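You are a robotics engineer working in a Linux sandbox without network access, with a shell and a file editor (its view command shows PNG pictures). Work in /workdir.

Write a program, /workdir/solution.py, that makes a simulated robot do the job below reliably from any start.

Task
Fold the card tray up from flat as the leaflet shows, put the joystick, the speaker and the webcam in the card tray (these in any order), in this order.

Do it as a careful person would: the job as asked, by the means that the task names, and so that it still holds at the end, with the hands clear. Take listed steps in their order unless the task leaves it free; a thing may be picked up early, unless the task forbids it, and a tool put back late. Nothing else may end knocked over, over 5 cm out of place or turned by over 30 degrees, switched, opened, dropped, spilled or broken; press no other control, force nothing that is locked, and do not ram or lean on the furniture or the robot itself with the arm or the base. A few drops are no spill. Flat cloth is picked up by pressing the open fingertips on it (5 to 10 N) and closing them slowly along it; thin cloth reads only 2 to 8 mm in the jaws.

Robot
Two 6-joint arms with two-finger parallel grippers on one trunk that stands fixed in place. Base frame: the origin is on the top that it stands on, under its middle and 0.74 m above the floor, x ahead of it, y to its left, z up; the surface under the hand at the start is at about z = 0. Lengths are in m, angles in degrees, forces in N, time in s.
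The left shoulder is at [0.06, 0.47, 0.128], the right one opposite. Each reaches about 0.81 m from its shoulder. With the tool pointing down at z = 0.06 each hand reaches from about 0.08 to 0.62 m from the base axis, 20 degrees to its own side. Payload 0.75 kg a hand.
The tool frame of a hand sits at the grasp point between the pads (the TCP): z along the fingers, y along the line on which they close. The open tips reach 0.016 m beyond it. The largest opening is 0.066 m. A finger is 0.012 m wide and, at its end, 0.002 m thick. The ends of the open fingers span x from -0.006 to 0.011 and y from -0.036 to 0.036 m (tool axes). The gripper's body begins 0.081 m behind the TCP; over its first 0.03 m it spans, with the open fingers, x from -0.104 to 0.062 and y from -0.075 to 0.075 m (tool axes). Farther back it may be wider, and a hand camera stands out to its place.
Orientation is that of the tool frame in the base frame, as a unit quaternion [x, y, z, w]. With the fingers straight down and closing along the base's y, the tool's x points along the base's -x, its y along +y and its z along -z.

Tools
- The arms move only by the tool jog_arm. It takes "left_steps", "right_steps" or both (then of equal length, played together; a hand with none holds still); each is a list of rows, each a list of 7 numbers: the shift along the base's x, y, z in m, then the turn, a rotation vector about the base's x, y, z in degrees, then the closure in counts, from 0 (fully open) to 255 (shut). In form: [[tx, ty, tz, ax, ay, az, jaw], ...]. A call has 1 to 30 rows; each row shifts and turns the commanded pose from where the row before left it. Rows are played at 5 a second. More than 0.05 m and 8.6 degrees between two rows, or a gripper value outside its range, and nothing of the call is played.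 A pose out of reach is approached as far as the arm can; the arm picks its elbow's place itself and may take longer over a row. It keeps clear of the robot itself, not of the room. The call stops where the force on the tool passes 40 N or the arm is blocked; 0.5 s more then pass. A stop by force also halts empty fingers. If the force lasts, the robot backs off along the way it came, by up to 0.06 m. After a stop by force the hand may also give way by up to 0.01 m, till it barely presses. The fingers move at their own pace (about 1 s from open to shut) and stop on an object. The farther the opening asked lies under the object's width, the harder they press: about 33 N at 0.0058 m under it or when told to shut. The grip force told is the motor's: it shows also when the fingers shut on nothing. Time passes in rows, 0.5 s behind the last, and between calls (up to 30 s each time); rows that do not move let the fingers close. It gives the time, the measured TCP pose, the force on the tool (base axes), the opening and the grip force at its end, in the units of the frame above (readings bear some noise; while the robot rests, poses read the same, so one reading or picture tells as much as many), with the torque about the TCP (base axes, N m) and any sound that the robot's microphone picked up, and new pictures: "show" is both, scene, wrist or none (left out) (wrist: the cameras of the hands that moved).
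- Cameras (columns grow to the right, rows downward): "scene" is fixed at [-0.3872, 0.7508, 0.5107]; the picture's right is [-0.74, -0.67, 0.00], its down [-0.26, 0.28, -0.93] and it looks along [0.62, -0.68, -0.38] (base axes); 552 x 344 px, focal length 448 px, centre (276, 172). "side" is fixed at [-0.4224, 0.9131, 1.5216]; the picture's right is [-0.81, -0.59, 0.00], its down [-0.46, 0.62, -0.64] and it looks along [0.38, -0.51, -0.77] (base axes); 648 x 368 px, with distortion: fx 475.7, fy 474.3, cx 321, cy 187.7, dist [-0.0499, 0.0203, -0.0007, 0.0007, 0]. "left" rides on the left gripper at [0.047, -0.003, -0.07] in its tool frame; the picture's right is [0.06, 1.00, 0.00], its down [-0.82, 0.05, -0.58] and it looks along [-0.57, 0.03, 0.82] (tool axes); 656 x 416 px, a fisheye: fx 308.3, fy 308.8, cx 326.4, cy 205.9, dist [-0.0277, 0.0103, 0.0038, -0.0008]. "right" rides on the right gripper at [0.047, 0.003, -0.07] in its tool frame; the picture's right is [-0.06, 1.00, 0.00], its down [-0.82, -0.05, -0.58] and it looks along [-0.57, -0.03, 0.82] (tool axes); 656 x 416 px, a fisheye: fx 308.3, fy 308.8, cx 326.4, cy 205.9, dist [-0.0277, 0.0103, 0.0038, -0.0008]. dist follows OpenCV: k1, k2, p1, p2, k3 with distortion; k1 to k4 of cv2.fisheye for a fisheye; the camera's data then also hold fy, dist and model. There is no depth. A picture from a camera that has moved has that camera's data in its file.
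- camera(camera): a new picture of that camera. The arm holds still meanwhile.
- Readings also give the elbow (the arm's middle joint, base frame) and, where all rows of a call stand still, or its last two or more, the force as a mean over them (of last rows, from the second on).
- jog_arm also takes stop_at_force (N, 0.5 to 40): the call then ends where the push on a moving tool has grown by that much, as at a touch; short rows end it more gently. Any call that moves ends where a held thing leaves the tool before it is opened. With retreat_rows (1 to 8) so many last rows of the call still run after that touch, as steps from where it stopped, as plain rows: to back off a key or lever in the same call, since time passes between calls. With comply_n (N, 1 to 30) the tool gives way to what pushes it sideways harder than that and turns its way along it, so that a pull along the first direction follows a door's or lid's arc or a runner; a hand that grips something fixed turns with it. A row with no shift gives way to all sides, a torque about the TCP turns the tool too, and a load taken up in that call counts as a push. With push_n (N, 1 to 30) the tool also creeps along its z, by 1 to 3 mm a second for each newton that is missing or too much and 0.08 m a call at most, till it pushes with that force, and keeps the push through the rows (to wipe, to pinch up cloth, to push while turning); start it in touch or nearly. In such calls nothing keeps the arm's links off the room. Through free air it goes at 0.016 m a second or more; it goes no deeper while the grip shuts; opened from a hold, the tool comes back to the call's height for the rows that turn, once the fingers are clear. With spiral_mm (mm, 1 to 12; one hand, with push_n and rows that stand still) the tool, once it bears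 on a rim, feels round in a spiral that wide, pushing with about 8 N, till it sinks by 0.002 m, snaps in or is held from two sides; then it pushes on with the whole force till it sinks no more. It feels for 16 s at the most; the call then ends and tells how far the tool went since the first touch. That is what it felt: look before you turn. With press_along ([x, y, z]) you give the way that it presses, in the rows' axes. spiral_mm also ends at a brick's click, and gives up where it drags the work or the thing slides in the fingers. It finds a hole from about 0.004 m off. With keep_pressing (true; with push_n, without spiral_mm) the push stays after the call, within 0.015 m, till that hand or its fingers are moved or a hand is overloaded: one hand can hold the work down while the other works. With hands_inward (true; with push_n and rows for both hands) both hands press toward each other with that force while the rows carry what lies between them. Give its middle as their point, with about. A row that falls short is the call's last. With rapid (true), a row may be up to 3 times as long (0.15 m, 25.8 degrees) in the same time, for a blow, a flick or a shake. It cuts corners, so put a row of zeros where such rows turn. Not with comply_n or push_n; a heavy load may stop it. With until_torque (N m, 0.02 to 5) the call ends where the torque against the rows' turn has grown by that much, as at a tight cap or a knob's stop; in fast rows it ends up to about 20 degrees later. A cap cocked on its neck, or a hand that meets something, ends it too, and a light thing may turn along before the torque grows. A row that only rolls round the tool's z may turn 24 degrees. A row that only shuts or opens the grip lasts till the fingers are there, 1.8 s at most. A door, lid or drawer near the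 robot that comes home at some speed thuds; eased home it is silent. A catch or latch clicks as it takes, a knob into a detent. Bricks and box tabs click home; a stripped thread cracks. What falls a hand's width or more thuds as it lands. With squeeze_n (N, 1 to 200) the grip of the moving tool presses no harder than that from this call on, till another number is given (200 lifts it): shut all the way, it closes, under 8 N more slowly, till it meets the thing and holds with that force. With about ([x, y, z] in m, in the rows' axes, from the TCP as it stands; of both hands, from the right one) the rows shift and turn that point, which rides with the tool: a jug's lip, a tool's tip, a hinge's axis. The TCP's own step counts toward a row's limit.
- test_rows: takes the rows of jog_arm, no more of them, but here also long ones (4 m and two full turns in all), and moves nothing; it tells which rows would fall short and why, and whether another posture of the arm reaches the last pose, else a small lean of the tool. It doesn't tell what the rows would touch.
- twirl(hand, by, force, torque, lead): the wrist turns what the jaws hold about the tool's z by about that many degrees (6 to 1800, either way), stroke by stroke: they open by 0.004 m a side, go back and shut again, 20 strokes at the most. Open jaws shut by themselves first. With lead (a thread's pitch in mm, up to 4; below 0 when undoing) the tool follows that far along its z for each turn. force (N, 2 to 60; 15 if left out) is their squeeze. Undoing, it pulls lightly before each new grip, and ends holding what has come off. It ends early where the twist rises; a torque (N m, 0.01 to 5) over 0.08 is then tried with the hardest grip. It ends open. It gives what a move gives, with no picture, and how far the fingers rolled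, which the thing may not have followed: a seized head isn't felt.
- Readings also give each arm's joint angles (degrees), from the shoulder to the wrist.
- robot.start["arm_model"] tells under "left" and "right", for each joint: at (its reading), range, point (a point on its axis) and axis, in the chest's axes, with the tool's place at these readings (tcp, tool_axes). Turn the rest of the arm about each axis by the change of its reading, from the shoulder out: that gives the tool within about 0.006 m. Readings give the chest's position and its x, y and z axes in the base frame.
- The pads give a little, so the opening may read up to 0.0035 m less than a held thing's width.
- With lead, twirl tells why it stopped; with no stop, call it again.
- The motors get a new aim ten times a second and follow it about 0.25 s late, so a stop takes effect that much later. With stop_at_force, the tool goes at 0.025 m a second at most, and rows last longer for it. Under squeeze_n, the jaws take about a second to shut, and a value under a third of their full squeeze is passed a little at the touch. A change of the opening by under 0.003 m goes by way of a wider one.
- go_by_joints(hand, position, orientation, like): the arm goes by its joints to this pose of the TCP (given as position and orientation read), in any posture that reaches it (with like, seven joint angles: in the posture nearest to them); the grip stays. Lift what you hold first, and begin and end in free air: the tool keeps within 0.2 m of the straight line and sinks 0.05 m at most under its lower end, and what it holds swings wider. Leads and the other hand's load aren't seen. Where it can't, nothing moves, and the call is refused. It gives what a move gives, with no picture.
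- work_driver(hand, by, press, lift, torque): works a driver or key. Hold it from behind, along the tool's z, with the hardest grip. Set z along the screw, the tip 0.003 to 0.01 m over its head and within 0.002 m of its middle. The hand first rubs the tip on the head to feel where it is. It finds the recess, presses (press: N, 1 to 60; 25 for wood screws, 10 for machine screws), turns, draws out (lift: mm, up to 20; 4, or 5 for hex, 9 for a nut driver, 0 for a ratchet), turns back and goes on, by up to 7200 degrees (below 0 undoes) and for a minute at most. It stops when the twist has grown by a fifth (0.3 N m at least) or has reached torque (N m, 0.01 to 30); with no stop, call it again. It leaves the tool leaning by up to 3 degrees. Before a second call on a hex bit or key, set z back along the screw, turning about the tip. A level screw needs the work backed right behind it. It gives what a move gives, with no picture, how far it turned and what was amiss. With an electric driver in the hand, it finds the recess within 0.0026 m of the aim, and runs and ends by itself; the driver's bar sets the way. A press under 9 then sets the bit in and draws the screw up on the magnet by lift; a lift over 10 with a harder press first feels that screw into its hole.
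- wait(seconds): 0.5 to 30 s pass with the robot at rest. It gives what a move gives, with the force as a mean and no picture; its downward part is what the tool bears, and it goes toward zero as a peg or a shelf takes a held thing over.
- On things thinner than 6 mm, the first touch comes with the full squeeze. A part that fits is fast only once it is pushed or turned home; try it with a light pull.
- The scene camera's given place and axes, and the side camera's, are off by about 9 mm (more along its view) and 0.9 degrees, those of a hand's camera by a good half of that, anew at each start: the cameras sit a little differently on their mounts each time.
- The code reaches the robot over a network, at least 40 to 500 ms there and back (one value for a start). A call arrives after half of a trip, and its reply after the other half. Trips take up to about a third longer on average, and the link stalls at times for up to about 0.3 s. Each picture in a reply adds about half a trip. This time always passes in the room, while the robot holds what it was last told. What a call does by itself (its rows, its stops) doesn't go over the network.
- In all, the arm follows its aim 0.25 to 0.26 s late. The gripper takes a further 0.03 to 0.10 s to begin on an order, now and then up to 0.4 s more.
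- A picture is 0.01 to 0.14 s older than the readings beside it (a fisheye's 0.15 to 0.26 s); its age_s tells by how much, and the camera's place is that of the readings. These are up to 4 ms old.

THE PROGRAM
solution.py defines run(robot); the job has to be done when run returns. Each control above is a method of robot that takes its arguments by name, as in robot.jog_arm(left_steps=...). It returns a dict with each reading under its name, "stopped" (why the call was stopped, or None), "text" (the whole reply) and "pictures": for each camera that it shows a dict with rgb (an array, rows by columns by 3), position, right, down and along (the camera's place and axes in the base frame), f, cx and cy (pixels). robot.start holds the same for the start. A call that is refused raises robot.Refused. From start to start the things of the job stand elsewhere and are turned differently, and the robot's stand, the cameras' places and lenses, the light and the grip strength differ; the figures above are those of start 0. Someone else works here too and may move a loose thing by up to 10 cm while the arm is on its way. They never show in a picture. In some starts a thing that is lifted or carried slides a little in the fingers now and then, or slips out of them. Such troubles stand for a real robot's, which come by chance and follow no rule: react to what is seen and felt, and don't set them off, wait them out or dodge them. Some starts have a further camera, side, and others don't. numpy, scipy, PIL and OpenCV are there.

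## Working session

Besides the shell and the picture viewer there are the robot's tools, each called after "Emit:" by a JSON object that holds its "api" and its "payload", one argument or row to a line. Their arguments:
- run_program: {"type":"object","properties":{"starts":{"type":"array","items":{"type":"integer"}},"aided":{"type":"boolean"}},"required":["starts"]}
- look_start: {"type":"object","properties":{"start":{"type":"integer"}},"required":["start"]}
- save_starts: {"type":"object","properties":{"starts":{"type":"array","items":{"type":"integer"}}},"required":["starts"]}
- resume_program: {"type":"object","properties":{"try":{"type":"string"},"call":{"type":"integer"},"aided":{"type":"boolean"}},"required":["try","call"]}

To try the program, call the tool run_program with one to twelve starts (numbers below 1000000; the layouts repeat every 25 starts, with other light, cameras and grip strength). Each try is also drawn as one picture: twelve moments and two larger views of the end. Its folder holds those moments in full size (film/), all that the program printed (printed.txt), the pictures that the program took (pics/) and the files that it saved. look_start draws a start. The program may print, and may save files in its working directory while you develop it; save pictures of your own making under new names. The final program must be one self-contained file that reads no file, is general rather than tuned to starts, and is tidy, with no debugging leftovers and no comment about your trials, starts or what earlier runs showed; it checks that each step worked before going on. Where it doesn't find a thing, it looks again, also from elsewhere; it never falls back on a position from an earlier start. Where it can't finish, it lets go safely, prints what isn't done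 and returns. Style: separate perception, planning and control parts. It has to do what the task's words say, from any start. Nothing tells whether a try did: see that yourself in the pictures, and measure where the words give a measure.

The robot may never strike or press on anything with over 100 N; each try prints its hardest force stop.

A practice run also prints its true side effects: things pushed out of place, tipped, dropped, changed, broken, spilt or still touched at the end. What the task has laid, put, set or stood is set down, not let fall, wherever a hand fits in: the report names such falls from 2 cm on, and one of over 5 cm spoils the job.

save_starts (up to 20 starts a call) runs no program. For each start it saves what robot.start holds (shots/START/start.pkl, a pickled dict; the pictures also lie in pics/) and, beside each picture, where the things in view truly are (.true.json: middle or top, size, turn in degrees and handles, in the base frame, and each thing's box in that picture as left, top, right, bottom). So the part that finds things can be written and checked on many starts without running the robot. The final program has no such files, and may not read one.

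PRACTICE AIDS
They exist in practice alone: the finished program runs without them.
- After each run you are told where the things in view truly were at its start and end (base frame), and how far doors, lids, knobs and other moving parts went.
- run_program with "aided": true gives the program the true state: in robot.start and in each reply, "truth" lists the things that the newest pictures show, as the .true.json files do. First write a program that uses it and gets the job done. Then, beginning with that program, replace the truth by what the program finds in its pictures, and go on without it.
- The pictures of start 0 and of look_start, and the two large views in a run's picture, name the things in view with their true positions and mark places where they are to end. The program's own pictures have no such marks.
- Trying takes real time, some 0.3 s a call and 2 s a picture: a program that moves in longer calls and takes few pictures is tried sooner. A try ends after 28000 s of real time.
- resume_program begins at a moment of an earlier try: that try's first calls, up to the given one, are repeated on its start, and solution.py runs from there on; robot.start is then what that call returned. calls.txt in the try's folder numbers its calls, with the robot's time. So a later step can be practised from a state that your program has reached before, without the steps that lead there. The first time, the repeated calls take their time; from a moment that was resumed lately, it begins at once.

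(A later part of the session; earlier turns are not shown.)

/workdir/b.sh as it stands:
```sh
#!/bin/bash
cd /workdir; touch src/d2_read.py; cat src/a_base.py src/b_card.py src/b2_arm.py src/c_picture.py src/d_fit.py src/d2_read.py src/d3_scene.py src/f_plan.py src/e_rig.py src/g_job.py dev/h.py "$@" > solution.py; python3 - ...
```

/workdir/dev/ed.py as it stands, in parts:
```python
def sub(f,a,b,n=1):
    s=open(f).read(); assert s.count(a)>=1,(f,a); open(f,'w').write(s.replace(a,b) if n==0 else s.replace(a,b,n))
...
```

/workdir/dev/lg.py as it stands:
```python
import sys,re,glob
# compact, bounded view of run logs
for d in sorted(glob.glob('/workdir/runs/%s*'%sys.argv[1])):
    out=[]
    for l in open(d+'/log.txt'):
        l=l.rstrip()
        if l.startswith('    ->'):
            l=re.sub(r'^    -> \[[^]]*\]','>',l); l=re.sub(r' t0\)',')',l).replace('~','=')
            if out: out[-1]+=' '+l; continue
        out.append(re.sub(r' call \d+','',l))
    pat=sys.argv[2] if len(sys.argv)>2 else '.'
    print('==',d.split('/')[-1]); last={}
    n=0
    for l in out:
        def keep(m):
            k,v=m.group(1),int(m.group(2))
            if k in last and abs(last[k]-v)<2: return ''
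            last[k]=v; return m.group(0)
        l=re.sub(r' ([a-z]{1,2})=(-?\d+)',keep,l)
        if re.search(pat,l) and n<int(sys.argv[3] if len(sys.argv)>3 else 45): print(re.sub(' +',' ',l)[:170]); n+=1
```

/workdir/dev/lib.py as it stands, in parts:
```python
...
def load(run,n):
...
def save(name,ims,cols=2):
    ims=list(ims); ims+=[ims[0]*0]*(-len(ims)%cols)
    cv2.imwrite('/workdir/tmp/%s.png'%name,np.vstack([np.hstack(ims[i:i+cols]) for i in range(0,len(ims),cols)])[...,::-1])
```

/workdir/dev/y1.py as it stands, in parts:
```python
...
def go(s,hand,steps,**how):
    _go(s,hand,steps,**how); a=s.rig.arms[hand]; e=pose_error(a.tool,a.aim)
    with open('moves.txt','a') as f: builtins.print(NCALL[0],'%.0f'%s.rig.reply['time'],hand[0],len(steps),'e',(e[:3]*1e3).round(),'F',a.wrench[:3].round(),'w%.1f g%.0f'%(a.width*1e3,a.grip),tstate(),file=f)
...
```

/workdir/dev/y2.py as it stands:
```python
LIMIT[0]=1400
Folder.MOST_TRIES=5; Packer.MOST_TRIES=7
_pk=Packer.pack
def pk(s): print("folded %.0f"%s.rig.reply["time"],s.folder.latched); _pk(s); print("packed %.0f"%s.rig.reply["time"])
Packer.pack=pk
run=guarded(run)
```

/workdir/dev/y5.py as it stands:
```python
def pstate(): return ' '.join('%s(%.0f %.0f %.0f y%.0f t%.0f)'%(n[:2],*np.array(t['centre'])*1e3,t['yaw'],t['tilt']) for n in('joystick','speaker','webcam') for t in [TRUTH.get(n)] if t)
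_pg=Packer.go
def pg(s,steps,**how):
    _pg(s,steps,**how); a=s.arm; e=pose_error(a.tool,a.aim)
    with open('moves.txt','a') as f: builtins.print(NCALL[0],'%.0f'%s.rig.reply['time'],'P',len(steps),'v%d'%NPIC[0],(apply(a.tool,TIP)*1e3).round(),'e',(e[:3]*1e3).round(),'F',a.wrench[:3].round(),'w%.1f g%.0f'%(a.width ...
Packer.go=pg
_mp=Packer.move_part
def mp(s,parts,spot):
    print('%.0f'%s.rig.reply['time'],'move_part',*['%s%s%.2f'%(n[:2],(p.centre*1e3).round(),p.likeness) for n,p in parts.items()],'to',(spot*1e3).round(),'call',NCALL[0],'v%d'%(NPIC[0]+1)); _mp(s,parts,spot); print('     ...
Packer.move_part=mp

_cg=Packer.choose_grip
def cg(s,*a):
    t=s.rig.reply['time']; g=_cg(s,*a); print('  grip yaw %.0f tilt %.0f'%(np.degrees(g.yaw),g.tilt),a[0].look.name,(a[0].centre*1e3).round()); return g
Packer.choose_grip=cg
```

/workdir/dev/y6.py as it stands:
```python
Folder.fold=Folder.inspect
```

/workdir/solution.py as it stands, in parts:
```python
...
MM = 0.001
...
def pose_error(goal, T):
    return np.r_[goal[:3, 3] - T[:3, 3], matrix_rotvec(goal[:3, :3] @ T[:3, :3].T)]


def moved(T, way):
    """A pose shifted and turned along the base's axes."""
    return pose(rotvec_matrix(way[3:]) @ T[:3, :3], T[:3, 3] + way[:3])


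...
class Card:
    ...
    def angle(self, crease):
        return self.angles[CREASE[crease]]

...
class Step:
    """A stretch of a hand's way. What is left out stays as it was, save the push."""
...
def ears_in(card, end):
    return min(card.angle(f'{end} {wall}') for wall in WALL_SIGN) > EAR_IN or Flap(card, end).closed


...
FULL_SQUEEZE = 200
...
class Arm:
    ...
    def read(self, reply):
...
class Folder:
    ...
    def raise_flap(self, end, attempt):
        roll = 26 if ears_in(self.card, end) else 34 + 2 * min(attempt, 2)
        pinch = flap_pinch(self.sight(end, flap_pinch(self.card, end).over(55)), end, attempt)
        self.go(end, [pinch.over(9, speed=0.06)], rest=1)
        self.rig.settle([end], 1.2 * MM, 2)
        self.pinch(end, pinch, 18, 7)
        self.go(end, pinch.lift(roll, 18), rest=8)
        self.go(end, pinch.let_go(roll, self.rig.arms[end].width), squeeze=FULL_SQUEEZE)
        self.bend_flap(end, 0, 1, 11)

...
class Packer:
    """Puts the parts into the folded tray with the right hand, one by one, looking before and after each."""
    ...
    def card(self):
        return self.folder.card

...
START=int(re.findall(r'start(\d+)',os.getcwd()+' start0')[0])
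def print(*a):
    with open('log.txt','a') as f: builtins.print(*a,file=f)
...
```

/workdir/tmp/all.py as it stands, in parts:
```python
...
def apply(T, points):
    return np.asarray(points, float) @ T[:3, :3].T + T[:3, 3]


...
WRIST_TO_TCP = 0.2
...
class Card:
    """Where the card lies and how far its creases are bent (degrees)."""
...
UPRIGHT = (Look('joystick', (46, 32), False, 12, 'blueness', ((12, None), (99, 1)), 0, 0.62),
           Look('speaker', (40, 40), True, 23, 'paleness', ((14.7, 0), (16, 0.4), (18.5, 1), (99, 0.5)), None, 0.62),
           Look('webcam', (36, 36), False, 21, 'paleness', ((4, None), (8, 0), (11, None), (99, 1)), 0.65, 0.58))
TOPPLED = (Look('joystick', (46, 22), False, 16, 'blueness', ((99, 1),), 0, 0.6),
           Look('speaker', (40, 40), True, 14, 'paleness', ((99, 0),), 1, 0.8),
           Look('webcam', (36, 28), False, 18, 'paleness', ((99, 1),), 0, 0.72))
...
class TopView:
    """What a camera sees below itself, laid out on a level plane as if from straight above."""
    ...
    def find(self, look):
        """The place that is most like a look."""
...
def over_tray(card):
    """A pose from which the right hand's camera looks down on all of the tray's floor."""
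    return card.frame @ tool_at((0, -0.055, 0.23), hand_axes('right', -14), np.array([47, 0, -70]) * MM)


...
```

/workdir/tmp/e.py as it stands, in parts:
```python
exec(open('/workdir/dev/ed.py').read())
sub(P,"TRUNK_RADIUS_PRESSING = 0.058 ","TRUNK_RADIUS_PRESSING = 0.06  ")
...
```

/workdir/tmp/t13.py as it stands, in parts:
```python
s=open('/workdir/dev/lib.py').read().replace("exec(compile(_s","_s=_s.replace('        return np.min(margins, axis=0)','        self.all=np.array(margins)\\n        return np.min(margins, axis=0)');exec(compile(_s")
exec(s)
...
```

View /workdir/tmp/q.png

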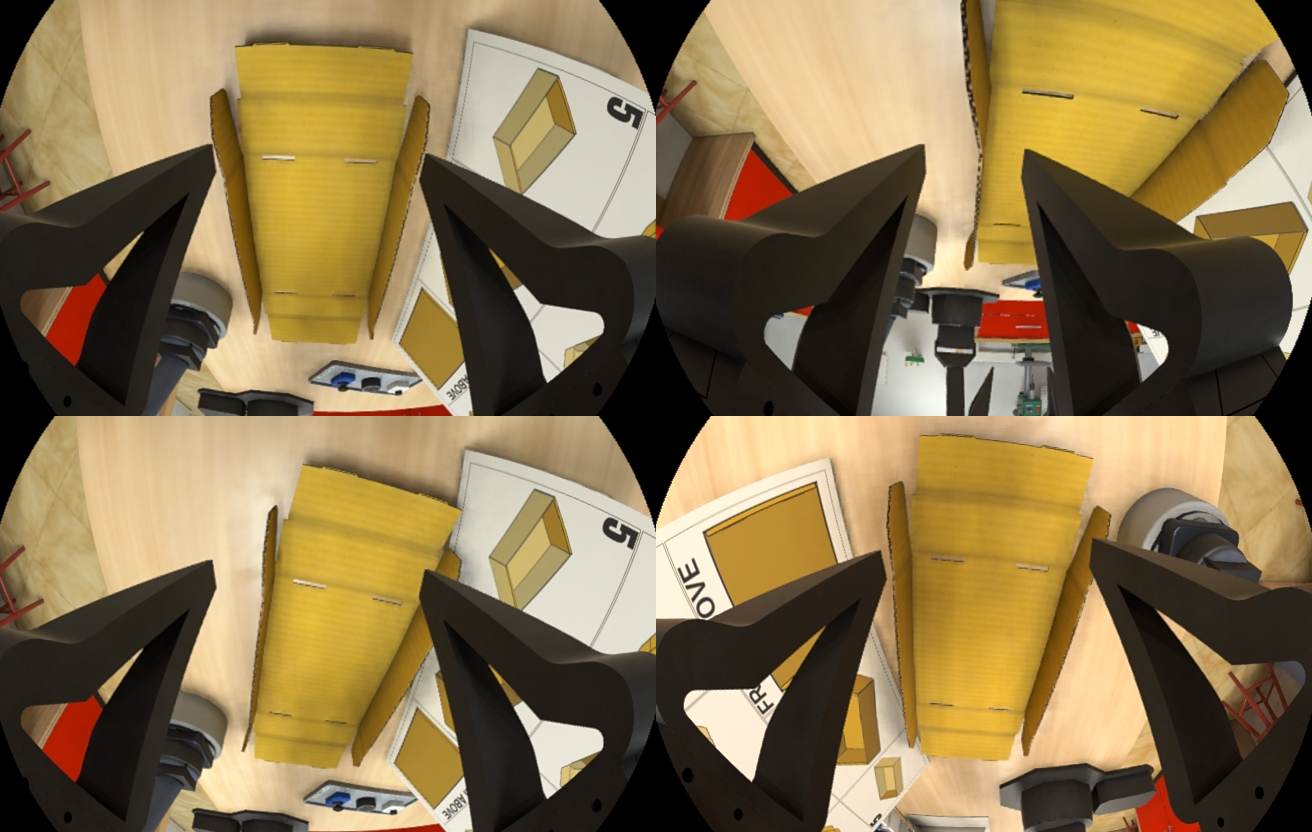

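```bash
cd /workdir && cat dev/ed.py | head -20; python3 - <<'E'
exec(open('/workdir/dev/ed.py').read())
sub(G,"roll = 26 if ears_in(self.card, end) else 34 + 2 * min(attempt, 2)","roll = 26 if ears_in(self.card, end) else 34 + 3 * (self.card.angle(f'{end} inner') > 4)")
E
cat > dev/y7.py <<'E'
# emulated slips: the first carry of the first two parts loses the part
_carry=Packer.carry; SL=[0]
def carry(s,steps,**how):
    if len(steps)==3 and SL[0]<2 and s.arm.width>8*MM:
        SL[0]+=1; share=((START*7+SL[0]*3)%5)/5
        way=pose_error(steps[1].pose,steps[0].pose)
        s.go([steps[0],Step(moved(steps[0].pose,way*share),speed=0.12)],carrying=True)
        s.go([Step(opening=s.arm.width+8*MM,rows=2)],squeeze=FULL_SQUEEZE); s.go([Step(opening=0.0)],rest=5)
        print('  SLIP',share)
    return _carry(s,steps,**how)
Packer.carry=carry
E
./b.sh dev/y1.py dev/y5.py dev/y6.py dev/y7.py dev/y2.py; sed -i 's/Packer.MOST_TRIES=7/Packer.MOST_TRIES=9/' solution.py
```

```text
def sub(f,a,b,n=1):
    s=open(f).read(); assert s.count(a)>=1,(f,a); open(f,'w').write(s.replace(a,b) if n==0 else s.replace(a,b,n))
P='/workdir/src/f_plan.py'; G='/workdir/src/g_job.py'; R='/workdir/src/e_rig.py'; F='/workdir/src/d_fit.py'; D2='/workdir/src/d2_read.py'; D3='/workdir/src/d3_scene.py'
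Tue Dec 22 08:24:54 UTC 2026
```

Emit:
{"api": "run_program", "payload": {
  "starts": [200,201,202,203,204,205],
  "aided": true
}}

```text
start 200: the program ran to its end; ended at 562 s after 193 calls; force stops 0; side effects: kit webcam was dropped, not set down; webcam was let fall 5 cm into its place; picture: runs/049_start200/film.png
truly, at the start (base frame, m): card tray middle [0.133, 0.041, 0.001], turned -94.0 degrees; joystick middle [0.126, -0.238, 0.02], turned -110.0 degrees; card tray inside top [0.137, 0.041, 0.002], turned -94.0 degrees; speaker middle [0.186, -0.26, 0.014], turned -110.0 degrees; webcam middle [0.25, -0.283, 0.018], turned -110.0 degrees; purple plug middle [0.536, 0.501, 0.007], turned 90.0 degrees; purple plug middle [0.536, 0.559, 0.007], turned 90.0 degrees; yellow plug middle [0.538, 0.617, 0.007], turned 90.0 degrees; purple lead middle [0.648, 0.53, 0.003]; kit parts tray middle [0.182, -0.258, 0.006], turned -110.0 degrees; yellow lead middle [0.648, 0.646, 0.003]; wiring chart middle [0.286, 0.82, 0.133], turned 90.0 degrees; folding leaflet middle [0.412, 0.075, 0.133], turned -95.0 degrees; card tray left back ear middle [0.23, 0.157, 0.001], turned to 0.0 degrees (shut 90.0, open 0.0)
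truly, at the end (base frame, m): card tray middle [0.137, 0.037, 0.001], turned -91.0 degrees; joystick middle [0.138, 0.089, 0.018], turned 180.0 degrees; card tray inside top [0.141, 0.037, 0.002], turned -91.0 degrees; speaker middle [0.138, 0.037, 0.012], turned -112.0 degrees; webcam middle [0.185, -0.174, 0.014], turned 111.0 degrees; kit parts tray middle [0.182, -0.258, 0.006], turned -110.0 degrees; card tray left inner wall middle [0.141, 0.207, 0.001], turned to -0.0 degrees (shut 90.0, open 0.0); card tray left wall top middle [0.14, 0.182, 0.001], turned to -0.0 degrees (shut 90.0, open 0.0); card tray left outer wall middle [0.14, 0.156, 0.001], turned to 0.2 degrees (shut 90.0, open 0.0); card tray left back ear middle [0.228, 0.157, 0.001], turned to 0.1 degrees (shut 90.0, open 0.0); card tray right inner wall middle [0.134, -0.134, 0.001], turned to 0.0 degrees (shut 90.0, open 0.0); card tray right wall top middle [0.135, -0.109, 0.001], turned to 0.0 degrees (shut 90.0, open 0.0); card tray left front ear middle [0.052, 0.161, 0.001], turned to 0.2 degrees (shut 90.0, open 0.0); card tray right outer wall middle [0.135, -0.083, 0.001], turned to 0.1 degrees (shut 90.0, open 0.0); card tray right back ear middle [0.223, -0.087, 0.001], turned to -0.0 degrees (shut 90.0, open 0.0); card tray right front ear middle [0.047, -0.084, 0.001], turned to 0.2 degrees (shut 90.0, open 0.0)
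truly, parts that move: card tray left back ear turns from 90 (shut) to 0 (open) degrees: 0 at the start, 0 to 0.1 on the way, 0.1 at the end; card tray left inner wall turns from 90 (shut) to 0 (open) degrees: 0 at the start, 0 to 0 on the way, -0 at the end; card tray left wall top turns from 90 (shut) to 0 (open) degrees: 0 at the start, 0 to 0 on the way, -0 at the end; card tray left outer wall turns from 90 (shut) to 0 (open) degrees: 0 at the start, 0 to 0.2 on the way, 0.2 at the end; card tray left front ear turns from 90 (shut) to 0 (open) degrees: 0 at the start, 0 to 0.2 on the way, 0.2 at the end; card tray right inner wall turns from 90 (shut) to 0 (open) degrees: 0 at the start, 0 to 0 on the way, 0 at the end; card tray right wall top turns from 90 (shut) to 0 (open) degrees: 0 at the start, 0 to 0 on the way, 0 at the end; card tray right back ear turns from 90 (shut) to 0 (open) degrees: 0 at the start, 0 to 0 on the way, -0 at the end

start 201: the program ran to its end; ended at 205 s after 90 calls; force stops 0; side effects: none; picture: runs/049_start201/film.png
truly, at the start (base frame, m): card tray middle [0.155, 0.028, 0.001], turned -76.0 degrees; joystick middle [0.313, -0.294, 0.02], turned 64.0 degrees; card tray inside top [0.159, 0.029, 0.002], turned -76.0 degrees; speaker middle [0.255, -0.266, 0.014], turned 64.0 degrees; webcam middle [0.194, -0.236, 0.018], turned 64.0 degrees; purple plug middle [0.536, 0.501, 0.007], turned 90.0 degrees; purple plug middle [0.536, 0.559, 0.007], turned 90.0 degrees; kit parts tray middle [0.259, -0.268, 0.006], turned 64.0 degrees; yellow plug middle [0.538, 0.617, 0.007], turned 90.0 degrees; yellow plug middle [0.538, 0.675, 0.007], turned 90.0 degrees; purple lead middle [0.648, 0.53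, 0.003]; white plug middle [0.536, 0.733, 0.007], turned 90.0 degrees; yellow lead middle [0.648, 0.646, 0.003]; card tray right inner wall middle [0.195, -0.137, 0.001], turned to 0.0 degrees (shut 90.0, open 0.0); wiring chart middle [0.286, 0.82, 0.133], turned 90.0 degrees; folding leaflet middle [0.41, 0.097, 0.133], turned -93.0 degrees
truly, at the end (base frame, m): card tray middle [0.155, 0.028, 0.001], turned -76.0 degrees; joystick middle [0.151, 0.03, 0.018], turned 103.0 degrees; card tray inside top [0.159, 0.029, 0.002], turned -76.0 degrees; speaker middle [0.163, -0.024, 0.012], turned 82.0 degrees; webcam middle [0.14, 0.079, 0.016], turned 104.0 degrees; card tray left inner wall middle [0.114, 0.194, 0.001], turned to -0.0 degrees (shut 90.0, open 0.0); card tray left wall top middle [0.12, 0.169, 0.001], turned to -0.0 degrees (shut 90.0, open 0.0); card tray left back ear middle [0.211, 0.168, 0.001], turned to 0.0 degrees (shut 90.0, open 0.0); kit parts tray middle [0.252, -0.266, 0.006], turned 65.0 degrees; card tray left outer wall middle [0.126, 0.144, 0.001], turned to 0.0 degrees (shut 90.0, open 0.0); card tray right inner wall middle [0.195, -0.138, 0.001], turned to -0.0 degrees (shut 90.0, open 0.0); card tray right wall top middle [0.189, -0.113, 0.001], turned to -0.0 degrees (shut 90.0, open 0.0); card tray right front ear middle [0.098, -0.112, 0.001], turned to 0.1 degrees (shut 90.0, open 0.0); card tray right outer wall middle [0.183, -0.088, 0.001], turned to 0.1 degrees (shut 90.0, open 0.0); card tray left front ear middle [0.04, 0.126, 0.001], turned to 0.0 degrees (shut 90.0, open 0.0); card tray right back ear middle [0.269, -0.07, 0.001], turned to 0.1 degrees (shut 90.0, open 0.0)
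truly, parts that move: card tray right inner wall turns from 90 (shut) to 0 (open) degrees: 0 at the start, 0 to 0 on the way, -0 at the end; card tray left inner wall turns from 90 (shut) to 0 (open) degrees: 0 at the start, 0 to 0 on the way, -0 at the end; card tray left wall top turns from 90 (shut) to 0 (open) degrees: 0 at the start, 0 to 0 on the way, -0 at the end; card tray left back ear turns from 90 (shut) to 0 (open) degrees: 0 at the start, 0 to 0 on the way, 0 at the end; card tray left outer wall turns from 90 (shut) to 0 (open) degrees: 0 at the start, 0 to 0.1 on the way, 0 at the end; card tray right wall top turns from 90 (shut) to 0 (open) degrees: 0 at the start, 0 to 0 on the way, -0 at the end; card tray right front ear turns from 90 (shut) to 0 (open) degrees: 0 at the start, 0 to 0.1 on the way, 0.1 at the end; card tray right outer wall turns from 90 (shut) to 0 (open) degrees: 0 at the start, 0 to 0.1 on the way, 0.1 at the end

start 202: the program ran to its end; ended at 313 s after 146 calls; force stops 0; side effects: webcam was let fall 4 cm into its place; picture: runs/049_start202/film.png
truly, at the start (base frame, m): card tray middle [0.156, 0.035, 0.001], turned -83.0 degrees; joystick middle [0.078, -0.275, 0.02], turned -105.0 degrees; card tray inside top [0.16, 0.035, 0.002], turned -83.0 degrees; speaker middle [0.14, -0.291, 0.014], turned -105.0 degrees; webcam middle [0.206, -0.309, 0.018], turned -105.0 degrees; folding leaflet middle [0.402, -0.062, 0.133], turned -93.0 degrees; card tray back wall middle [0.245, 0.045, 0.001], turned to 0.0 degrees (shut 90.0, open 0.0); card tray right back ear middle [0.258, -0.076, 0.001], turned to 0.0 degrees (shut 90.0, open 0.0); card tray right outer wall middle [0.17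, -0.084, 0.001], turned to 0.0 degrees (shut 90.0, open 0.0); card tray right wall top middle [0.173, -0.11, 0.001], turned to 0.0 degrees (shut 90.0, open 0.0); card tray right inner wall middle [0.176, -0.135, 0.001], turned to 0.0 degrees (shut 90.0, open 0.0); card tray left back ear middle [0.228, 0.167, 0.001], turned to 0.0 degrees (shut 90.0, open 0.0); card tray left outer wall middle [0.141, 0.153, 0.001], turned to 0.0 degrees (shut 90.0, open 0.0); card tray front wall middle [0.067, 0.024, 0.001], turned to 0.0 degrees (shut 90.0, open 0.0); card tray right front ear middle [0.083, -0.098, 0.001], turned to 0.0 degrees (shut 90.0, open 0.0); card tray left wall top middle [0.138, 0.179, 0.001], turned to 0.0 degrees (shut 90.0, open 0.0)
truly, at the end (base frame, m): card tray middle [0.137, 0.03, 0.001], turned -85.0 degrees; joystick middle [0.133, 0.029, 0.018], turned -87.0 degrees; card tray inside top [0.141, 0.031, 0.002], turned -85.0 degrees; speaker middle [0.127, 0.079, 0.012], turned -143.0 degrees; webcam middle [0.184, -0.279, 0.018], turned -98.0 degrees; kit parts tray middle [0.137, -0.29, 0.006], turned -105.0 degrees; card tray left inner wall middle [0.121, 0.2, 0.001], turned to -0.0 degrees (shut 90.0, open 0.0); card tray left wall top middle [0.124, 0.175, 0.001], turned to -0.0 degrees (shut 90.0, open 0.0); card tray left back ear middle [0.213, 0.161, 0.001], turned to 0.0 degrees (shut 90.0, open 0.0); card tray left outer wall middle [0.126, 0.149, 0.001], turned to 0.2 degrees (shut 90.0, open 0.0); card tray right inner wall middle [0.153, -0.14, 0.001], turned to -0.0 degrees (shut 90.0, open 0.0); card tray right wall top middle [0.151, -0.114, 0.001], turned to -0.0 degrees (shut 90.0, open 0.0); card tray right outer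 wall middle [0.148, -0.089, 0.001], turned to 0.0 degrees (shut 90.0, open 0.0); card tray left front ear middle [0.038, 0.144, 0.001], turned to 0.1 degrees (shut 90.0, open 0.0); card tray right front ear middle [0.061, -0.1, 0.001], turned to 0.1 degrees (shut 90.0, open 0.0); card tray right back ear middle [0.236, -0.083, 0.001], turned to 0.1 degrees (shut 90.0, open 0.0)
truly, parts that move: card tray back wall turns from 90 (shut) to 0 (open) degrees: 0 at the start, 0 to 0.1 on the way, 0.1 at the end; card tray right back ear turns from 90 (shut) to 0 (open) degrees: 0 at the start, 0 to 0.1 on the way, 0.1 at the end; card tray right outer wall turns from 90 (shut) to 0 (open) degrees: 0 at the start, 0 to 0 on the way, 0 at the end; card tray right wall top turns from 90 (shut) to 0 (open) degrees: 0 at the start, 0 to 0 on the way, -0 at the end; card tray right inner wall turns from 90 (shut) to 0 (open) degrees: 0 at the start, 0 to 0 on the way, -0 at the end; card tray left back ear turns from 90 (shut) to 0 (open) degrees: 0 at the start, 0 to 0 on the way, 0 at the end; card tray left outer wall turns from 90 (shut) to 0 (open) degrees: 0 at the start, 0 to 0.2 on the way, 0.2 at the end; card tray front wall turns from 90 (shut) to 0 (open) degrees: 0 at the start, 0 to 0.1 on the way, 0.1 at the end

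start 203: the program ran to its end; ended at 154 s after 91 calls; force stops 0; side effects: none; picture: runs/049_start203/film.png
truly, at the start (base frame, m): card tray middle [0.13, 0.1, 0.001], turned -90.0 degrees; joystick middle [0.032, -0.176, 0.02], turned -177.0 degrees; card tray inside top [0.134, 0.1, 0.002], turned -90.0 degrees; speaker middle [0.035, -0.24, 0.014], turned -177.0 degrees; webcam middle [0.038, -0.308, 0.018], turned -177.0 degrees; purple plug middle [0.536, 0.501, 0.007], turned 90.0 degrees; purple plug middle [0.536, 0.559, 0.007], turned 90.0 degrees; yellow plug middle [0.538, 0.617, 0.007], turned 90.0 degrees; yellow plug middle [0.538, 0.675, 0.007], turned 90.0 degrees; purple lead middle [0.648, 0.53, 0.003]; card tray left back ear middle [0.218, 0.222, 0.001], turned to 0.0 degrees (shut 90.0, open 0.0); yellow lead middle [0.648, 0.646, 0.003]; wiring chart middle [0.286, 0.82, 0.133], turned 90.0 degrees; card tray left inner wall middle [0.13, 0.271, 0.001], turned to 0.0 degrees (shut 90.0, open 0.0); card tray left wall top middle [0.13, 0.245, 0.001], turned to 0.0 degrees (shut 90.0, open 0.0); kit parts tray middle [0.035, -0.236, 0.006], turned -177.0 degrees
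truly, at the end (base frame, m): card tray middle [0.115, 0.091, 0.001], turned -90.0 degrees; joystick middle [0.032, -0.176, 0.02], turned -177.0 degrees; card tray inside top [0.119, 0.091, 0.002], turned -90.0 degrees; speaker middle [0.035, -0.24, 0.014], turned -177.0 degrees; webcam middle [0.038, -0.308, 0.018], turned -177.0 degrees; card tray left wall top middle [0.115, 0.237, 0.001], turned to -0.0 degrees (shut 90.0, open 0.0); card tray left inner wall middle [0.114, 0.262, 0.001], turned to -0.0 degrees (shut 90.0, open 0.0); card tray left back ear middle [0.203, 0.214, 0.001], turned to 0.0 degrees (shut 90.0, open 0.0); card tray left outer wall middle [0.115, 0.211, 0.001], turned to 0.2 degrees (shut 90.0, open 0.0); kit parts tray middle [0.035, -0.236, 0.006], turned -177.0 degrees; card tray left front ear middle [0.027, 0.213, 0.001], turned to 0.0 degrees (shut 90.0, open 0.0); card tray back wall middle [0.205, 0.092, 0.001], turned to 0.1 degrees (shut 90.0, open 0.0); card tray right inner wall middle [0.117, -0.079, 0.001], turned to -0.0 degrees (shut 90.0, open 0.0); card tray right wall top middle [0.116, -0.054, 0.001], turned to -0.0 degrees (shut 90.0, open 0.0); card tray front wall middle [0.026, 0.091, 0.001], turned to 0.2 degrees (shut 90.0, open 0.0); card tray right back ear middle [0.204, -0.031, 0.001], turned to -0.0 degrees (shut 90.0, open 0.0)
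truly, parts that move: card tray left back ear turns from 90 (shut) to 0 (open) degrees: 0 at the start, 0 to 0 on the way, 0 at the end; card tray left inner wall turns from 90 (shut) to 0 (open) degrees: 0 at the start, 0 to 0 on the way, -0 at the end; card tray left wall top turns from 90 (shut) to 0 (open) degrees: 0 at the start, 0 to 0 on the way, -0 at the end; card tray left outer wall turns from 90 (shut) to 0 (open) degrees: 0 at the start, 0 to 0.2 on the way, 0.2 at the end; card tray left front ear turns from 90 (shut) to 0 (open) degrees: 0 at the start, 0 to 0 on the way, 0 at the end; card tray back wall turns from 90 (shut) to 0 (open) degrees: 0 at the start, 0 to 0.1 on the way, 0.1 at the end; card tray right inner wall turns from 90 (shut) to 0 (open) degrees: 0 at the start, 0 to 0 on the way, -0 at the end; card tray front wall turns from 90 (shut) to 0 (open) degrees: 0 at the start, 0 to 0.2 on the way, 0.2 at the end

start 204: the program ran to its end; ended at 168 s after 91 calls; force stops 0; side effects: none; picture: runs/049_start204/film.png
truly, at the start (base frame, m): card tray middle [0.146, 0.1, 0.001], turned -91.0 degrees; joystick middle [0.223, -0.283, 0.02], turned 0.0 degrees; card tray inside top [0.15, 0.1, 0.002], turned -91.0 degrees; speaker middle [0.223, -0.219, 0.014], turned 0.0 degrees; webcam middle [0.223, -0.151, 0.018], turned 0.0 degrees; folding leaflet middle [0.416, 0.112, 0.133], turned -85.0 degrees; card tray back wall middle [0.235, 0.099, 0.001], turned to 0.0 degrees (shut 90.0, open 0.0); card tray right back ear middle [0.232, -0.023, 0.001], turned to 0.0 degrees (shut 90.0, open 0.0); kit parts tray middle [0.223, -0.223, 0.006], turned 0.0 degrees; card tray left back ear middle [0.235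, 0.222, 0.001], turned to 0.0 degrees (shut 90.0, open 0.0); card tray right outer wall middle [0.144, -0.019, 0.001], turned to 0.0 degrees (shut 90.0, open 0.0); card tray right wall top middle [0.144, -0.045, 0.001], turned to 0.0 degrees (shut 90.0, open 0.0); card tray right inner wall middle [0.143, -0.07, 0.001], turned to 0.0 degrees (shut 90.0, open 0.0); card tray left outer wall middle [0.147, 0.22, 0.001], turned to 0.0 degrees (shut 90.0, open 0.0); card tray left wall top middle [0.147, 0.246, 0.001], turned to 0.0 degrees (shut 90.0, open 0.0); card tray front wall middle [0.056, 0.101, 0.001], turned to 0.0 degrees (shut 90.0, open 0.0)
truly, at the end (base frame, m): card tray middle [0.112, 0.089, 0.001], turned -90.0 degrees; joystick middle [0.223, -0.283, 0.02], turned 0.0 degrees; card tray inside top [0.116, 0.089, 0.002], turned -90.0 degrees; speaker middle [0.223, -0.219, 0.014], turned 0.0 degrees; webcam middle [0.223, -0.151, 0.018], turned 0.0 degrees; card tray left wall top middle [0.112, 0.235, 0.001], turned to 0.0 degrees (shut 90.0, open 0.0); card tray left back ear middle [0.2, 0.211, 0.001], turned to 0.2 degrees (shut 90.0, open 0.0); card tray left inner wall middle [0.113, 0.26, 0.001], turned to 0.0 degrees (shut 90.0, open 0.0); card tray left outer wall middle [0.112, 0.209, 0.001], turned to 0.2 degrees (shut 90.0, open 0.0); kit parts tray middle [0.223, -0.223, 0.006], turned 0.0 degrees; card tray left front ear middle [0.024, 0.212, 0.001], turned to 0.1 degrees (shut 90.0, open 0.0); card tray back wall middle [0.201, 0.089, 0.001], turned to 0.4 degrees (shut 90.0, open 0.0); card tray right inner wall middle [0.111, -0.081, 0.001], turned to -0.0 degrees (shut 90.0, open 0.0); card tray right wall top middle [0.111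, -0.056, 0.001], turned to -0.0 degrees (shut 90.0, open 0.0); card tray front wall middle [0.022, 0.09, 0.001], turned to 0.1 degrees (shut 90.0, open 0.0); card tray right back ear middle [0.199, -0.033, 0.001], turned to 0.3 degrees (shut 90.0, open 0.0)
truly, parts that move: card tray back wall turns from 90 (shut) to 0 (open) degrees: 0 at the start, 0 to 0.4 on the way, 0.4 at the end; card tray right back ear turns from 90 (shut) to 0 (open) degrees: 0 at the start, 0 to 0.3 on the way, 0.3 at the end; card tray left back ear turns from 90 (shut) to 0 (open) degrees: 0 at the start, 0 to 0.2 on the way, 0.2 at the end; card tray right outer wall turns from 90 (shut) to 0 (open) degrees: 0 at the start, 0 to 0.1 on the way, 0.1 at the end; card tray right wall top turns from 90 (shut) to 0 (open) degrees: 0 at the start, 0 to 0 on the way, -0 at the end; card tray right inner wall turns from 90 (shut) to 0 (open) degrees: 0 at the start, 0 to 0 on the way, -0 at the end; card tray left outer wall turns from 90 (shut) to 0 (open) degrees: 0 at the start, 0 to 0.2 on the way, 0.2 at the end; card tray left wall top turns from 90 (shut) to 0 (open) degrees: 0 at the start, 0 to 0 on the way, 0 at the end

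start 205: the program ran to its end; ended at 424 s after 157 calls; force stops 0; side effects: kit joystick was dropped, not set down; joystick was let fall 6 cm into its place; picture: runs/049_start205/film.png
truly, at the start (base frame, m): card tray middle [0.165, 0.062, 0.001], turned -90.0 degrees; joystick middle [0.184, -0.221, 0.02], turned 136.0 degrees; card tray inside top [0.169, 0.062, 0.002], turned -90.0 degrees; speaker middle [0.139, -0.267, 0.014], turned 136.0 degrees; webcam middle [0.092, -0.316, 0.018], turned 136.0 degrees; card tray right back ear middle [0.253, -0.06, 0.001], turned to 0.0 degrees (shut 90.0, open 0.0); folding leaflet middle [0.425, 0.086, 0.133], turned -97.0 degrees; card tray back wall middle [0.255, 0.062, 0.001], turned to 0.0 degrees (shut 90.0, open 0.0); card tray right outer wall middle [0.165, -0.057, 0.001], turned to 0.0 degrees (shut 90.0, open 0.0); card tray right wall top middle [0.165, -0.083, 0.001], turned to 0.0 degrees (shut 90.0, open 0.0); card tray right inner wall middle [0.165, -0.109, 0.001], turned to 0.0 degrees (shut 90.0, open 0.0); card tray left back ear middle [0.253, 0.184, 0.001], turned to 0.0 degrees (shut 90.0, open 0.0); card tray right front ear middle [0.077, -0.06, 0.001], turned to 0.0 degrees (shut 90.0, open 0.0); card tray front wall middle [0.075, 0.062, 0.001], turned to 0.0 degrees (shut 90.0, open 0.0); card tray left outer wall middle [0.165, 0.181, 0.001], turned to 0.0 degrees (shut 90.0, open 0.0); card tray left wall top middle [0.165, 0.207, 0.001], turned to 0.0 degrees (shut 90.0, open 0.0)
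truly, at the end (base frame, m): card tray middle [0.112, 0.062, 0.001], turned -90.0 degrees; joystick middle [0.159, -0.215, 0.019], turned 100.0 degrees; card tray inside top [0.116, 0.062, 0.002], turned -90.0 degrees; speaker middle [0.139, -0.267, 0.014], turned 136.0 degrees; webcam middle [0.092, -0.317, 0.018], turned 136.0 degrees; kit parts tray middle [0.142, -0.265, 0.006], turned 136.0 degrees; card tray left inner wall middle [0.112, 0.232, 0.001], turned to 0.0 degrees (shut 90.0, open 0.0); card tray left wall top middle [0.112, 0.207, 0.001], turned to 0.0 degrees (shut 90.0, open 0.0); card tray left back ear middle [0.2, 0.184, 0.001], turned to 0.2 degrees (shut 90.0, open 0.0); card tray left outer wall middle [0.112, 0.181, 0.001], turned to 0.0 degrees (shut 90.0, open 0.0); card tray right inner wall middle [0.113, -0.109, 0.001], turned to -0.0 degrees (shut 90.0, open 0.0); card tray left front ear middle [0.024, 0.184, 0.001], turned to 0.1 degrees (shut 90.0, open 0.0); card tray right wall top middle [0.113, -0.084, 0.001], turned to -0.1 degrees (shut 90.0, open 0.0); card tray back wall middle [0.202, 0.062, 0.001], turned to 0.4 degrees (shut 90.0, open 0.0); card tray right back ear middle [0.201, -0.06, 0.001], turned to 0.3 degrees (shut 90.0, open 0.0); card tray right outer wall middle [0.113, -0.058, 0.001], turned to 0.1 degrees (shut 90.0, open 0.0)
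truly, parts that move: card tray right back ear turns from 90 (shut) to 0 (open) degrees: 0 at the start, 0 to 0.3 on the way, 0.3 at the end; card tray back wall turns from 90 (shut) to 0 (open) degrees: 0 at the start, 0 to 0.4 on the way, 0.4 at the end; card tray right outer wall turns from 90 (shut) to 0 (open) degrees: 0 at the start, 0 to 0.1 on the way, 0.1 at the end; card tray right wall top turns from 90 (shut) to 0 (open) degrees: 0 at the start, -0.1 to 0 on the way, -0.1 at the end; card tray right inner wall turns from 90 (shut) to 0 (open) degrees: 0 at the start, 0 to 0 on the way, -0 at the end; card tray left back ear turns from 90 (shut) to 0 (open) degrees: 0 at the start, 0 to 0.2 on the way, 0.2 at the end; card tray right front ear turns from 90 (shut) to 0 (open) degrees: 0 at the start, 0 to 0.3 on the way, 0.3 at the end; card tray front wall turns from 90 (shut) to 0 (open) degrees: 0 at the start, 0 to 0.2 on the way, 0.2 at the end
```

```bash
cd /workdir && python3 dev/lg.py 049 . 26
```

```text
== 049_start200
misfit 0.31 10 > (133 41 1 y-4)
folded 29 set()
29 slide [130. 30. 0.] v13 > (141 30 1 y-2)
37 slide [130. 30. 0.] v15 > (137 37 1 y-1)
58 move_part jo[ 113. -239.]0.87 sp[ 174. -262.]0.85 we[ 238. -285.]0.85 to [128. 88.] v19
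 grip yaw -22 tilt 0 webcam [ 238. -285.]
 SLIP 0.6
packing: the part is not in the hand > (137 37 1 y-1)
117 move_part jo[ 113. -240.]0.81 we[ 172. -171.]0.73 sp[ 173. -261.]0.87 to [128. 88.] v30
 grip yaw 0 tilt 0 speaker [ 173. -261.]
 SLIP 0.2
packing: the part is not in the hand > (137 37 1 y-1)
194 move_part jo[ 114. -239.]0.73 we[ 174. -175.]0.73 sp[ 163. -251.]0.87 to [128. 88.] v41
 grip yaw 68 tilt 0 joystick [ 114. -239.] > jo(138 89 18 y180) sp(176 -250 14 y-110) we(185 -174 14 y111 t176)
266 move_part we[ 173. -172.]0.74 sp[ 163. -252.]0.85 to [127. 35.] v51
 grip yaw 22 tilt 0 webcam [ 173. -172.]
packing: the webcam is not where it was > (137 37 1 y-1)
316 move_part we[ 172. -173.]0.73 sp[ 163. -251.]0.85 to [127. 36.] v62
 grip yaw 0 tilt 0 speaker [ 163. -251.] > jo(138 89 18 y180) sp(138 37 12 y-112) we(185 -174 14 y111 t176)
372 move_part we[ 172. -171.]0.73 to [125. -16.] v72
 grip yaw 22 tilt 0 webcam [ 172. -171.]
packing: the webcam is not where it was > (137 37 1 y-1)
422 move_part we[ 172. -172.]0.73 to [125. -16.] v83
 grip yaw 22 tilt 0 webcam [ 172. -172.]
packing: the webcam is not where it was > (137 37 1 y-1)
473 move_part we[ 172. -172.]0.74 to [125. -16.] v94
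== 049_start201
misfit 0.29 10 > (155 28 1 y14)
folded 30 set()
37 move_part jo[ 317. -296.]0.81 sp[ 260. -268.]0.87 we[ 198. -239.]0.82 to [147. 78.] v15
 grip yaw -30 tilt 0 joystick [ 317. -296.]
 SLIP 0.0
packing: the part is not in the hand > (155 28 1 y14)
74 move_part jo[ 317. -296.]0.82 sp[ 260. -268.]0.86 we[ 199. -238.]0.82 to [147. 78.] v20
 grip yaw 0 tilt 0 speaker [ 260. -268.]
 SLIP 0.6
packing: the part is not in the hand > (155 28 1 y14)
113 move_part jo[ 316. -296.]0.82 sp[ 142. -220.]0.69 we[ 198. -238.]0.81 to [147. 78.] v25
 grip yaw -30 tilt 0 webcam [ 198. -238.] > jo(312 -295 20 y52) sp(140 -220 16 y67 t19) we(140 79 16 y104)
147 move_part jo[ 316. -295.]0.81 sp[ 139. -220.]0.72 to [159. 27.] v29
 grip yaw -38 tilt 0 joystick [ 316. -295.] > jo(151 30 18 y103) sp(140 -220 16 y67 t19) we(140 79 16 y104)
177 move_part sp[ 139. -220.]0.74 to [171. -23.] v33
 grip yaw 0 tilt 0 speaker [ 139. -220.] > jo(151 30 18 y103) sp(163 -24 12 y82) we(140 79 16 y104)
packed 201
== 049_start202
misfit 0.28 10 > (156 35 1 y7)
folded 29 set()
29 slide [135. 30. 0.] v13 > (144 29 1 y6)
38 slide [135. 30. 2.] v15 > (138 31 1 y5)
55 move_part jo[ 75. -275.]0.87 sp[ 138. -292.]0.84 we[ 205. -311.]0.82 to [133. 83.] v19
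 grip yaw -15 tilt 0 webcam [ 205. -311.]
 SLIP 0.4
packing: the part is not in the hand > (138 31 1 y5)
91 move_part jo[ 74. -275.]0.84 sp[ 137. -292.]0.82 we[ 187. -282.]0.77 to [134. 83.] v24
 grip yaw -15 tilt 0 joystick [ 74. -275.]
 SLIP 0.0
packing: the part is not in the hand > (138 31 1 y5)
129 move_part jo[ 78. -275.]0.84 sp[ 138. -293.]0.83 we[ 186. -282.]0.78 to [133. 83.] v29
 grip yaw 45 tilt 0 speaker [ 138. -293.] > jo(81 -274 20 y-108) sp(128 79 12 y-143) we(184 -278 18 y-98)
163 move_part jo[ 78. -275.]0.85 we[ 183. -280.]0.73 to [137. 32.] v33
 grip yaw -7 tilt 0 webcam [ 183. -280.]
packing: the webcam is not where it was > (138 30 1 y5)
189 move_part jo[ 77. -275.]0.83 we[ 182. -280.]0.77 to [138. 31.] v38
 grip yaw -15 tilt 0 joystick [ 77. -275.] > jo(133 29 18 y-87) sp(127 79 12 y-143) we(184 -279 18 y-98)
218 move_part we[ 182. -279.]0.76 to [142. -20.] v42
 grip yaw -7 tilt 0 webcam [ 182. -279.]
packing: the webcam is not where it was > (137 30 1 y5)
242 move_part we[ 183. -280.]0.75 to [142. -20.] v47
 grip yaw -7 tilt 0 webcam [ 183. -280.]
packing: the webcam is not where it was > (137 30 1 y5)
266 move_part we[ 182. -281.]0.75 to [142. -20.] v52
== 049_start203
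misfit 0.35 9 > (130 100 1 y0)
folded 29 set()
29 slide [110. 90. 0.] v13 > (115 91 1 y0)
packing: a pose is out of reach > (115 91 1 y0)
packing: a pose is out of reach > (115 91 1 y0)
packing: a pose is out of reach > (115 91 1 y0)
packing: a pose is out of reach > (115 91 1 y0)
packing: a pose is out of reach > (115 91 1 y0)
packing: a pose is out of reach > (115 91 1 y0)
packing: a pose is out of reach > (115 91 1 y0)
packing: a pose is out of reach > (115 91 1 y0)
packing: a pose is out of reach > (115 91 1 y0)
Not done (too many tries); not in the tray: joystick, speaker, webcam.
== 049_start204
misfit 0.23 10 > (146 100 1 y-1)
folded 32 set()
32 slide [110. 90. 0.] v13 > (112 89 1 y0)
packing: a pose is out of reach > (112 89 1 y0)
packing: a pose is out of reach > (112 89 1 y0)
packing: a pose is out of reach > (112 89 1 y0)
packing: a pose is out of reach > (112 89 1 y0)
packing: a pose is out of reach > (112 89 1 y0)
packing: a pose is out of reach > (112 89 1 y0)
packing: a pose is out of reach > (112 89 1 y0)
packing: a pose is out of reach > (112 89 1 y0)
packing: a pose is out of reach > (112 89 1 y0)
Not done (too many tries); not in the tray: joystick, speaker, webcam.
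== 049_start205
misfit 0.21 10 > (165 62 1 y0)
folded 29 set()
29 slide [110. 60. 0.] v13 > (112 62 1 y0)
47 move_part jo[ 185. -222.]0.89 sp[ 139. -269.]0.82 we[ 91. -319.]0.81 to [115. 114.] v17
 grip yaw 45 tilt 15 joystick [ 185. -222.]
 SLIP 0.6
packing: the part is not in the hand > (112 62 1 y0)
109 move_part jo[ 166. -220.]0.76 we[ 93. -316.]0.84 sp[ 139. -269.]0.85 to [115. 114.] v28
 grip yaw 0 tilt 15 speaker [ 139. -269.]
packing: the speaker is not where it was > (112 62 1 y0)
178 move_part jo[ 164. -220.]0.75 we[ 94. -315.]0.82 sp[ 138. -269.]0.86 to [115. 114.] v39
packing: the webcam is out of reach > (112 62 1 y0)
245 move_part jo[ 167. -220.]0.75 we[ 94. -315.]0.81 sp[ 138. -268.]0.85 to [115. 115.] v49
 grip yaw 22 tilt 15 joystick [ 167. -220.]
 SLIP 0.2
packing: the part is not in the hand > (112 62 1 y0)
300 move_part jo[ 149. -216.]0.64 sp[ 139. -269.]0.86 we[ 90. -318.]0.82 to [115. 114.] v54
 grip yaw 0 tilt 15 speaker [ 139. -269.]
packing: the speaker is not where it was > (112 62 1 y0)
326 move_part jo[ 150. -217.]0.63 sp[ 139. -268.]0.83 we[ 90. -319.]0.82 to [115. 114.] v59
packing: the webcam is out of reach > (112 62 1 y0)
349 move_part jo[ 149. -217.]0.64 sp[ 139. -268.]0.88 we[ 91. -318.]0.83 to [115. 114.] v63
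 grip yaw 7 tilt 15 joystick [ 149. -217.]
packing: the joystick is not where it was > (112 62 1 y0)
376 move_part jo[ 149. -217.]0.64 sp[ 139. -269.]0.88 we[ 91. -318.]0.82 to [115. 114.] v68
 grip yaw 0 tilt 15 speaker [ 139. -269.]
```

```bash
cd /workdir && cat > tmp/q1.py <<'E'
exec(open('/workdir/dev/lib.py').read())
ims=[]
for run,n,name in (('049_start200',51,'webcam'),('049_start202',33,'webcam'),('049_start205',28,'speaker'),('049_start205',63,'joystick')):
    v=load(run,n); top=TopView(v)
    out=[]
    for look in UPRIGHT+TOPPLED:
        if look.name==name:
            p=top.find(look); out.append('%.2f %s'%(p.likeness,None if p.centre is None else (p.centre*1e3).round()))
    t=v.truth[name]; print(run,n,name,out,np.array(t['centre'])*1e3,t['yaw'],t['tilt'],(v.camera[:3,3]*1e3).round())
    ims.append(v.raw)
save('q',ims)
# reach
for place in ((0.115,0.091,0),(0.116,0.053,0),(0.16,0.02,0)):
    T=over_tray(Card(np.array(place))); w=apply(T,-Z*WRIST_TO_TCP)-np.array([0.06,-0.47,0.128]); print(place,np.linalg.norm(w),T[:3,3]*1e3)
E
python3 tmp/q1.py
```

```text
049_start200 51 webcam ['0.32 [ 150. -190.]', '0.71 [ 173. -179.]'] [ 185. -174.   14.] 111.0 176 [ 192. -208.  137.]
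049_start202 33 webcam ['0.44 [ 183. -281.]', '0.45 [ 121. -276.]'] [ 184. -278.   18.] -98.0 0 [ 170. -326.  135.]
049_start205 28 speaker ['0.26 [ 195. -284.]', '0.28 [ 191. -288.]'] [ 139. -267.   14.] 136.0 0 [ 139. -335.  124.]
049_start205 63 joystick ['0.53 [ 155. -210.]', '0.64 [ 155. -212.]'] [ 159. -215.   19.] 100.0 116 [ 158. -282.  123.]
(0.115, 0.091, 0) 0.6244718456708144 [115.   64.7 150.7]
(0.116, 0.053, 0) 0.5892435840743037 [116.   26.7 150.7]
(0.16, 0.02, 0) 0.5649667726208132 [160.   -6.3 150.7]
```

View /workdir/tmp/q.png

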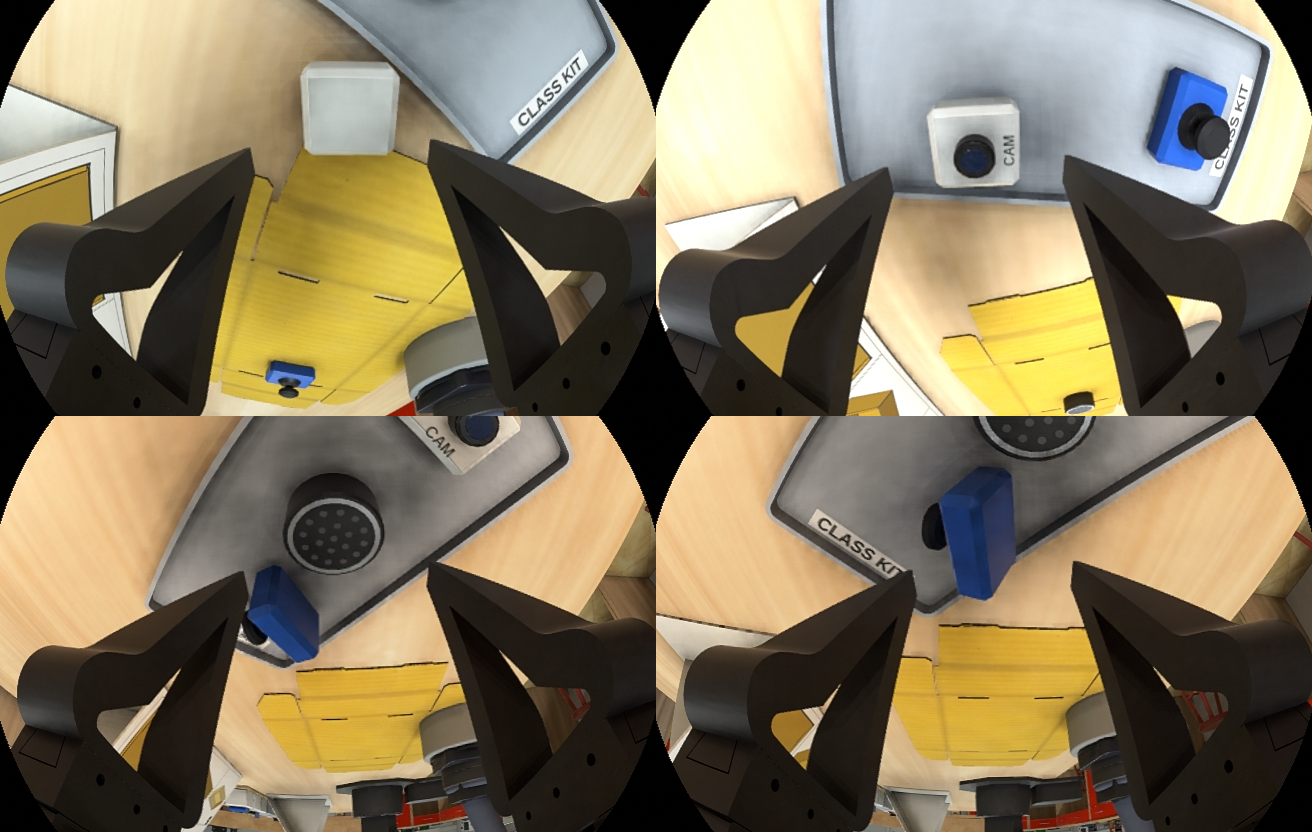

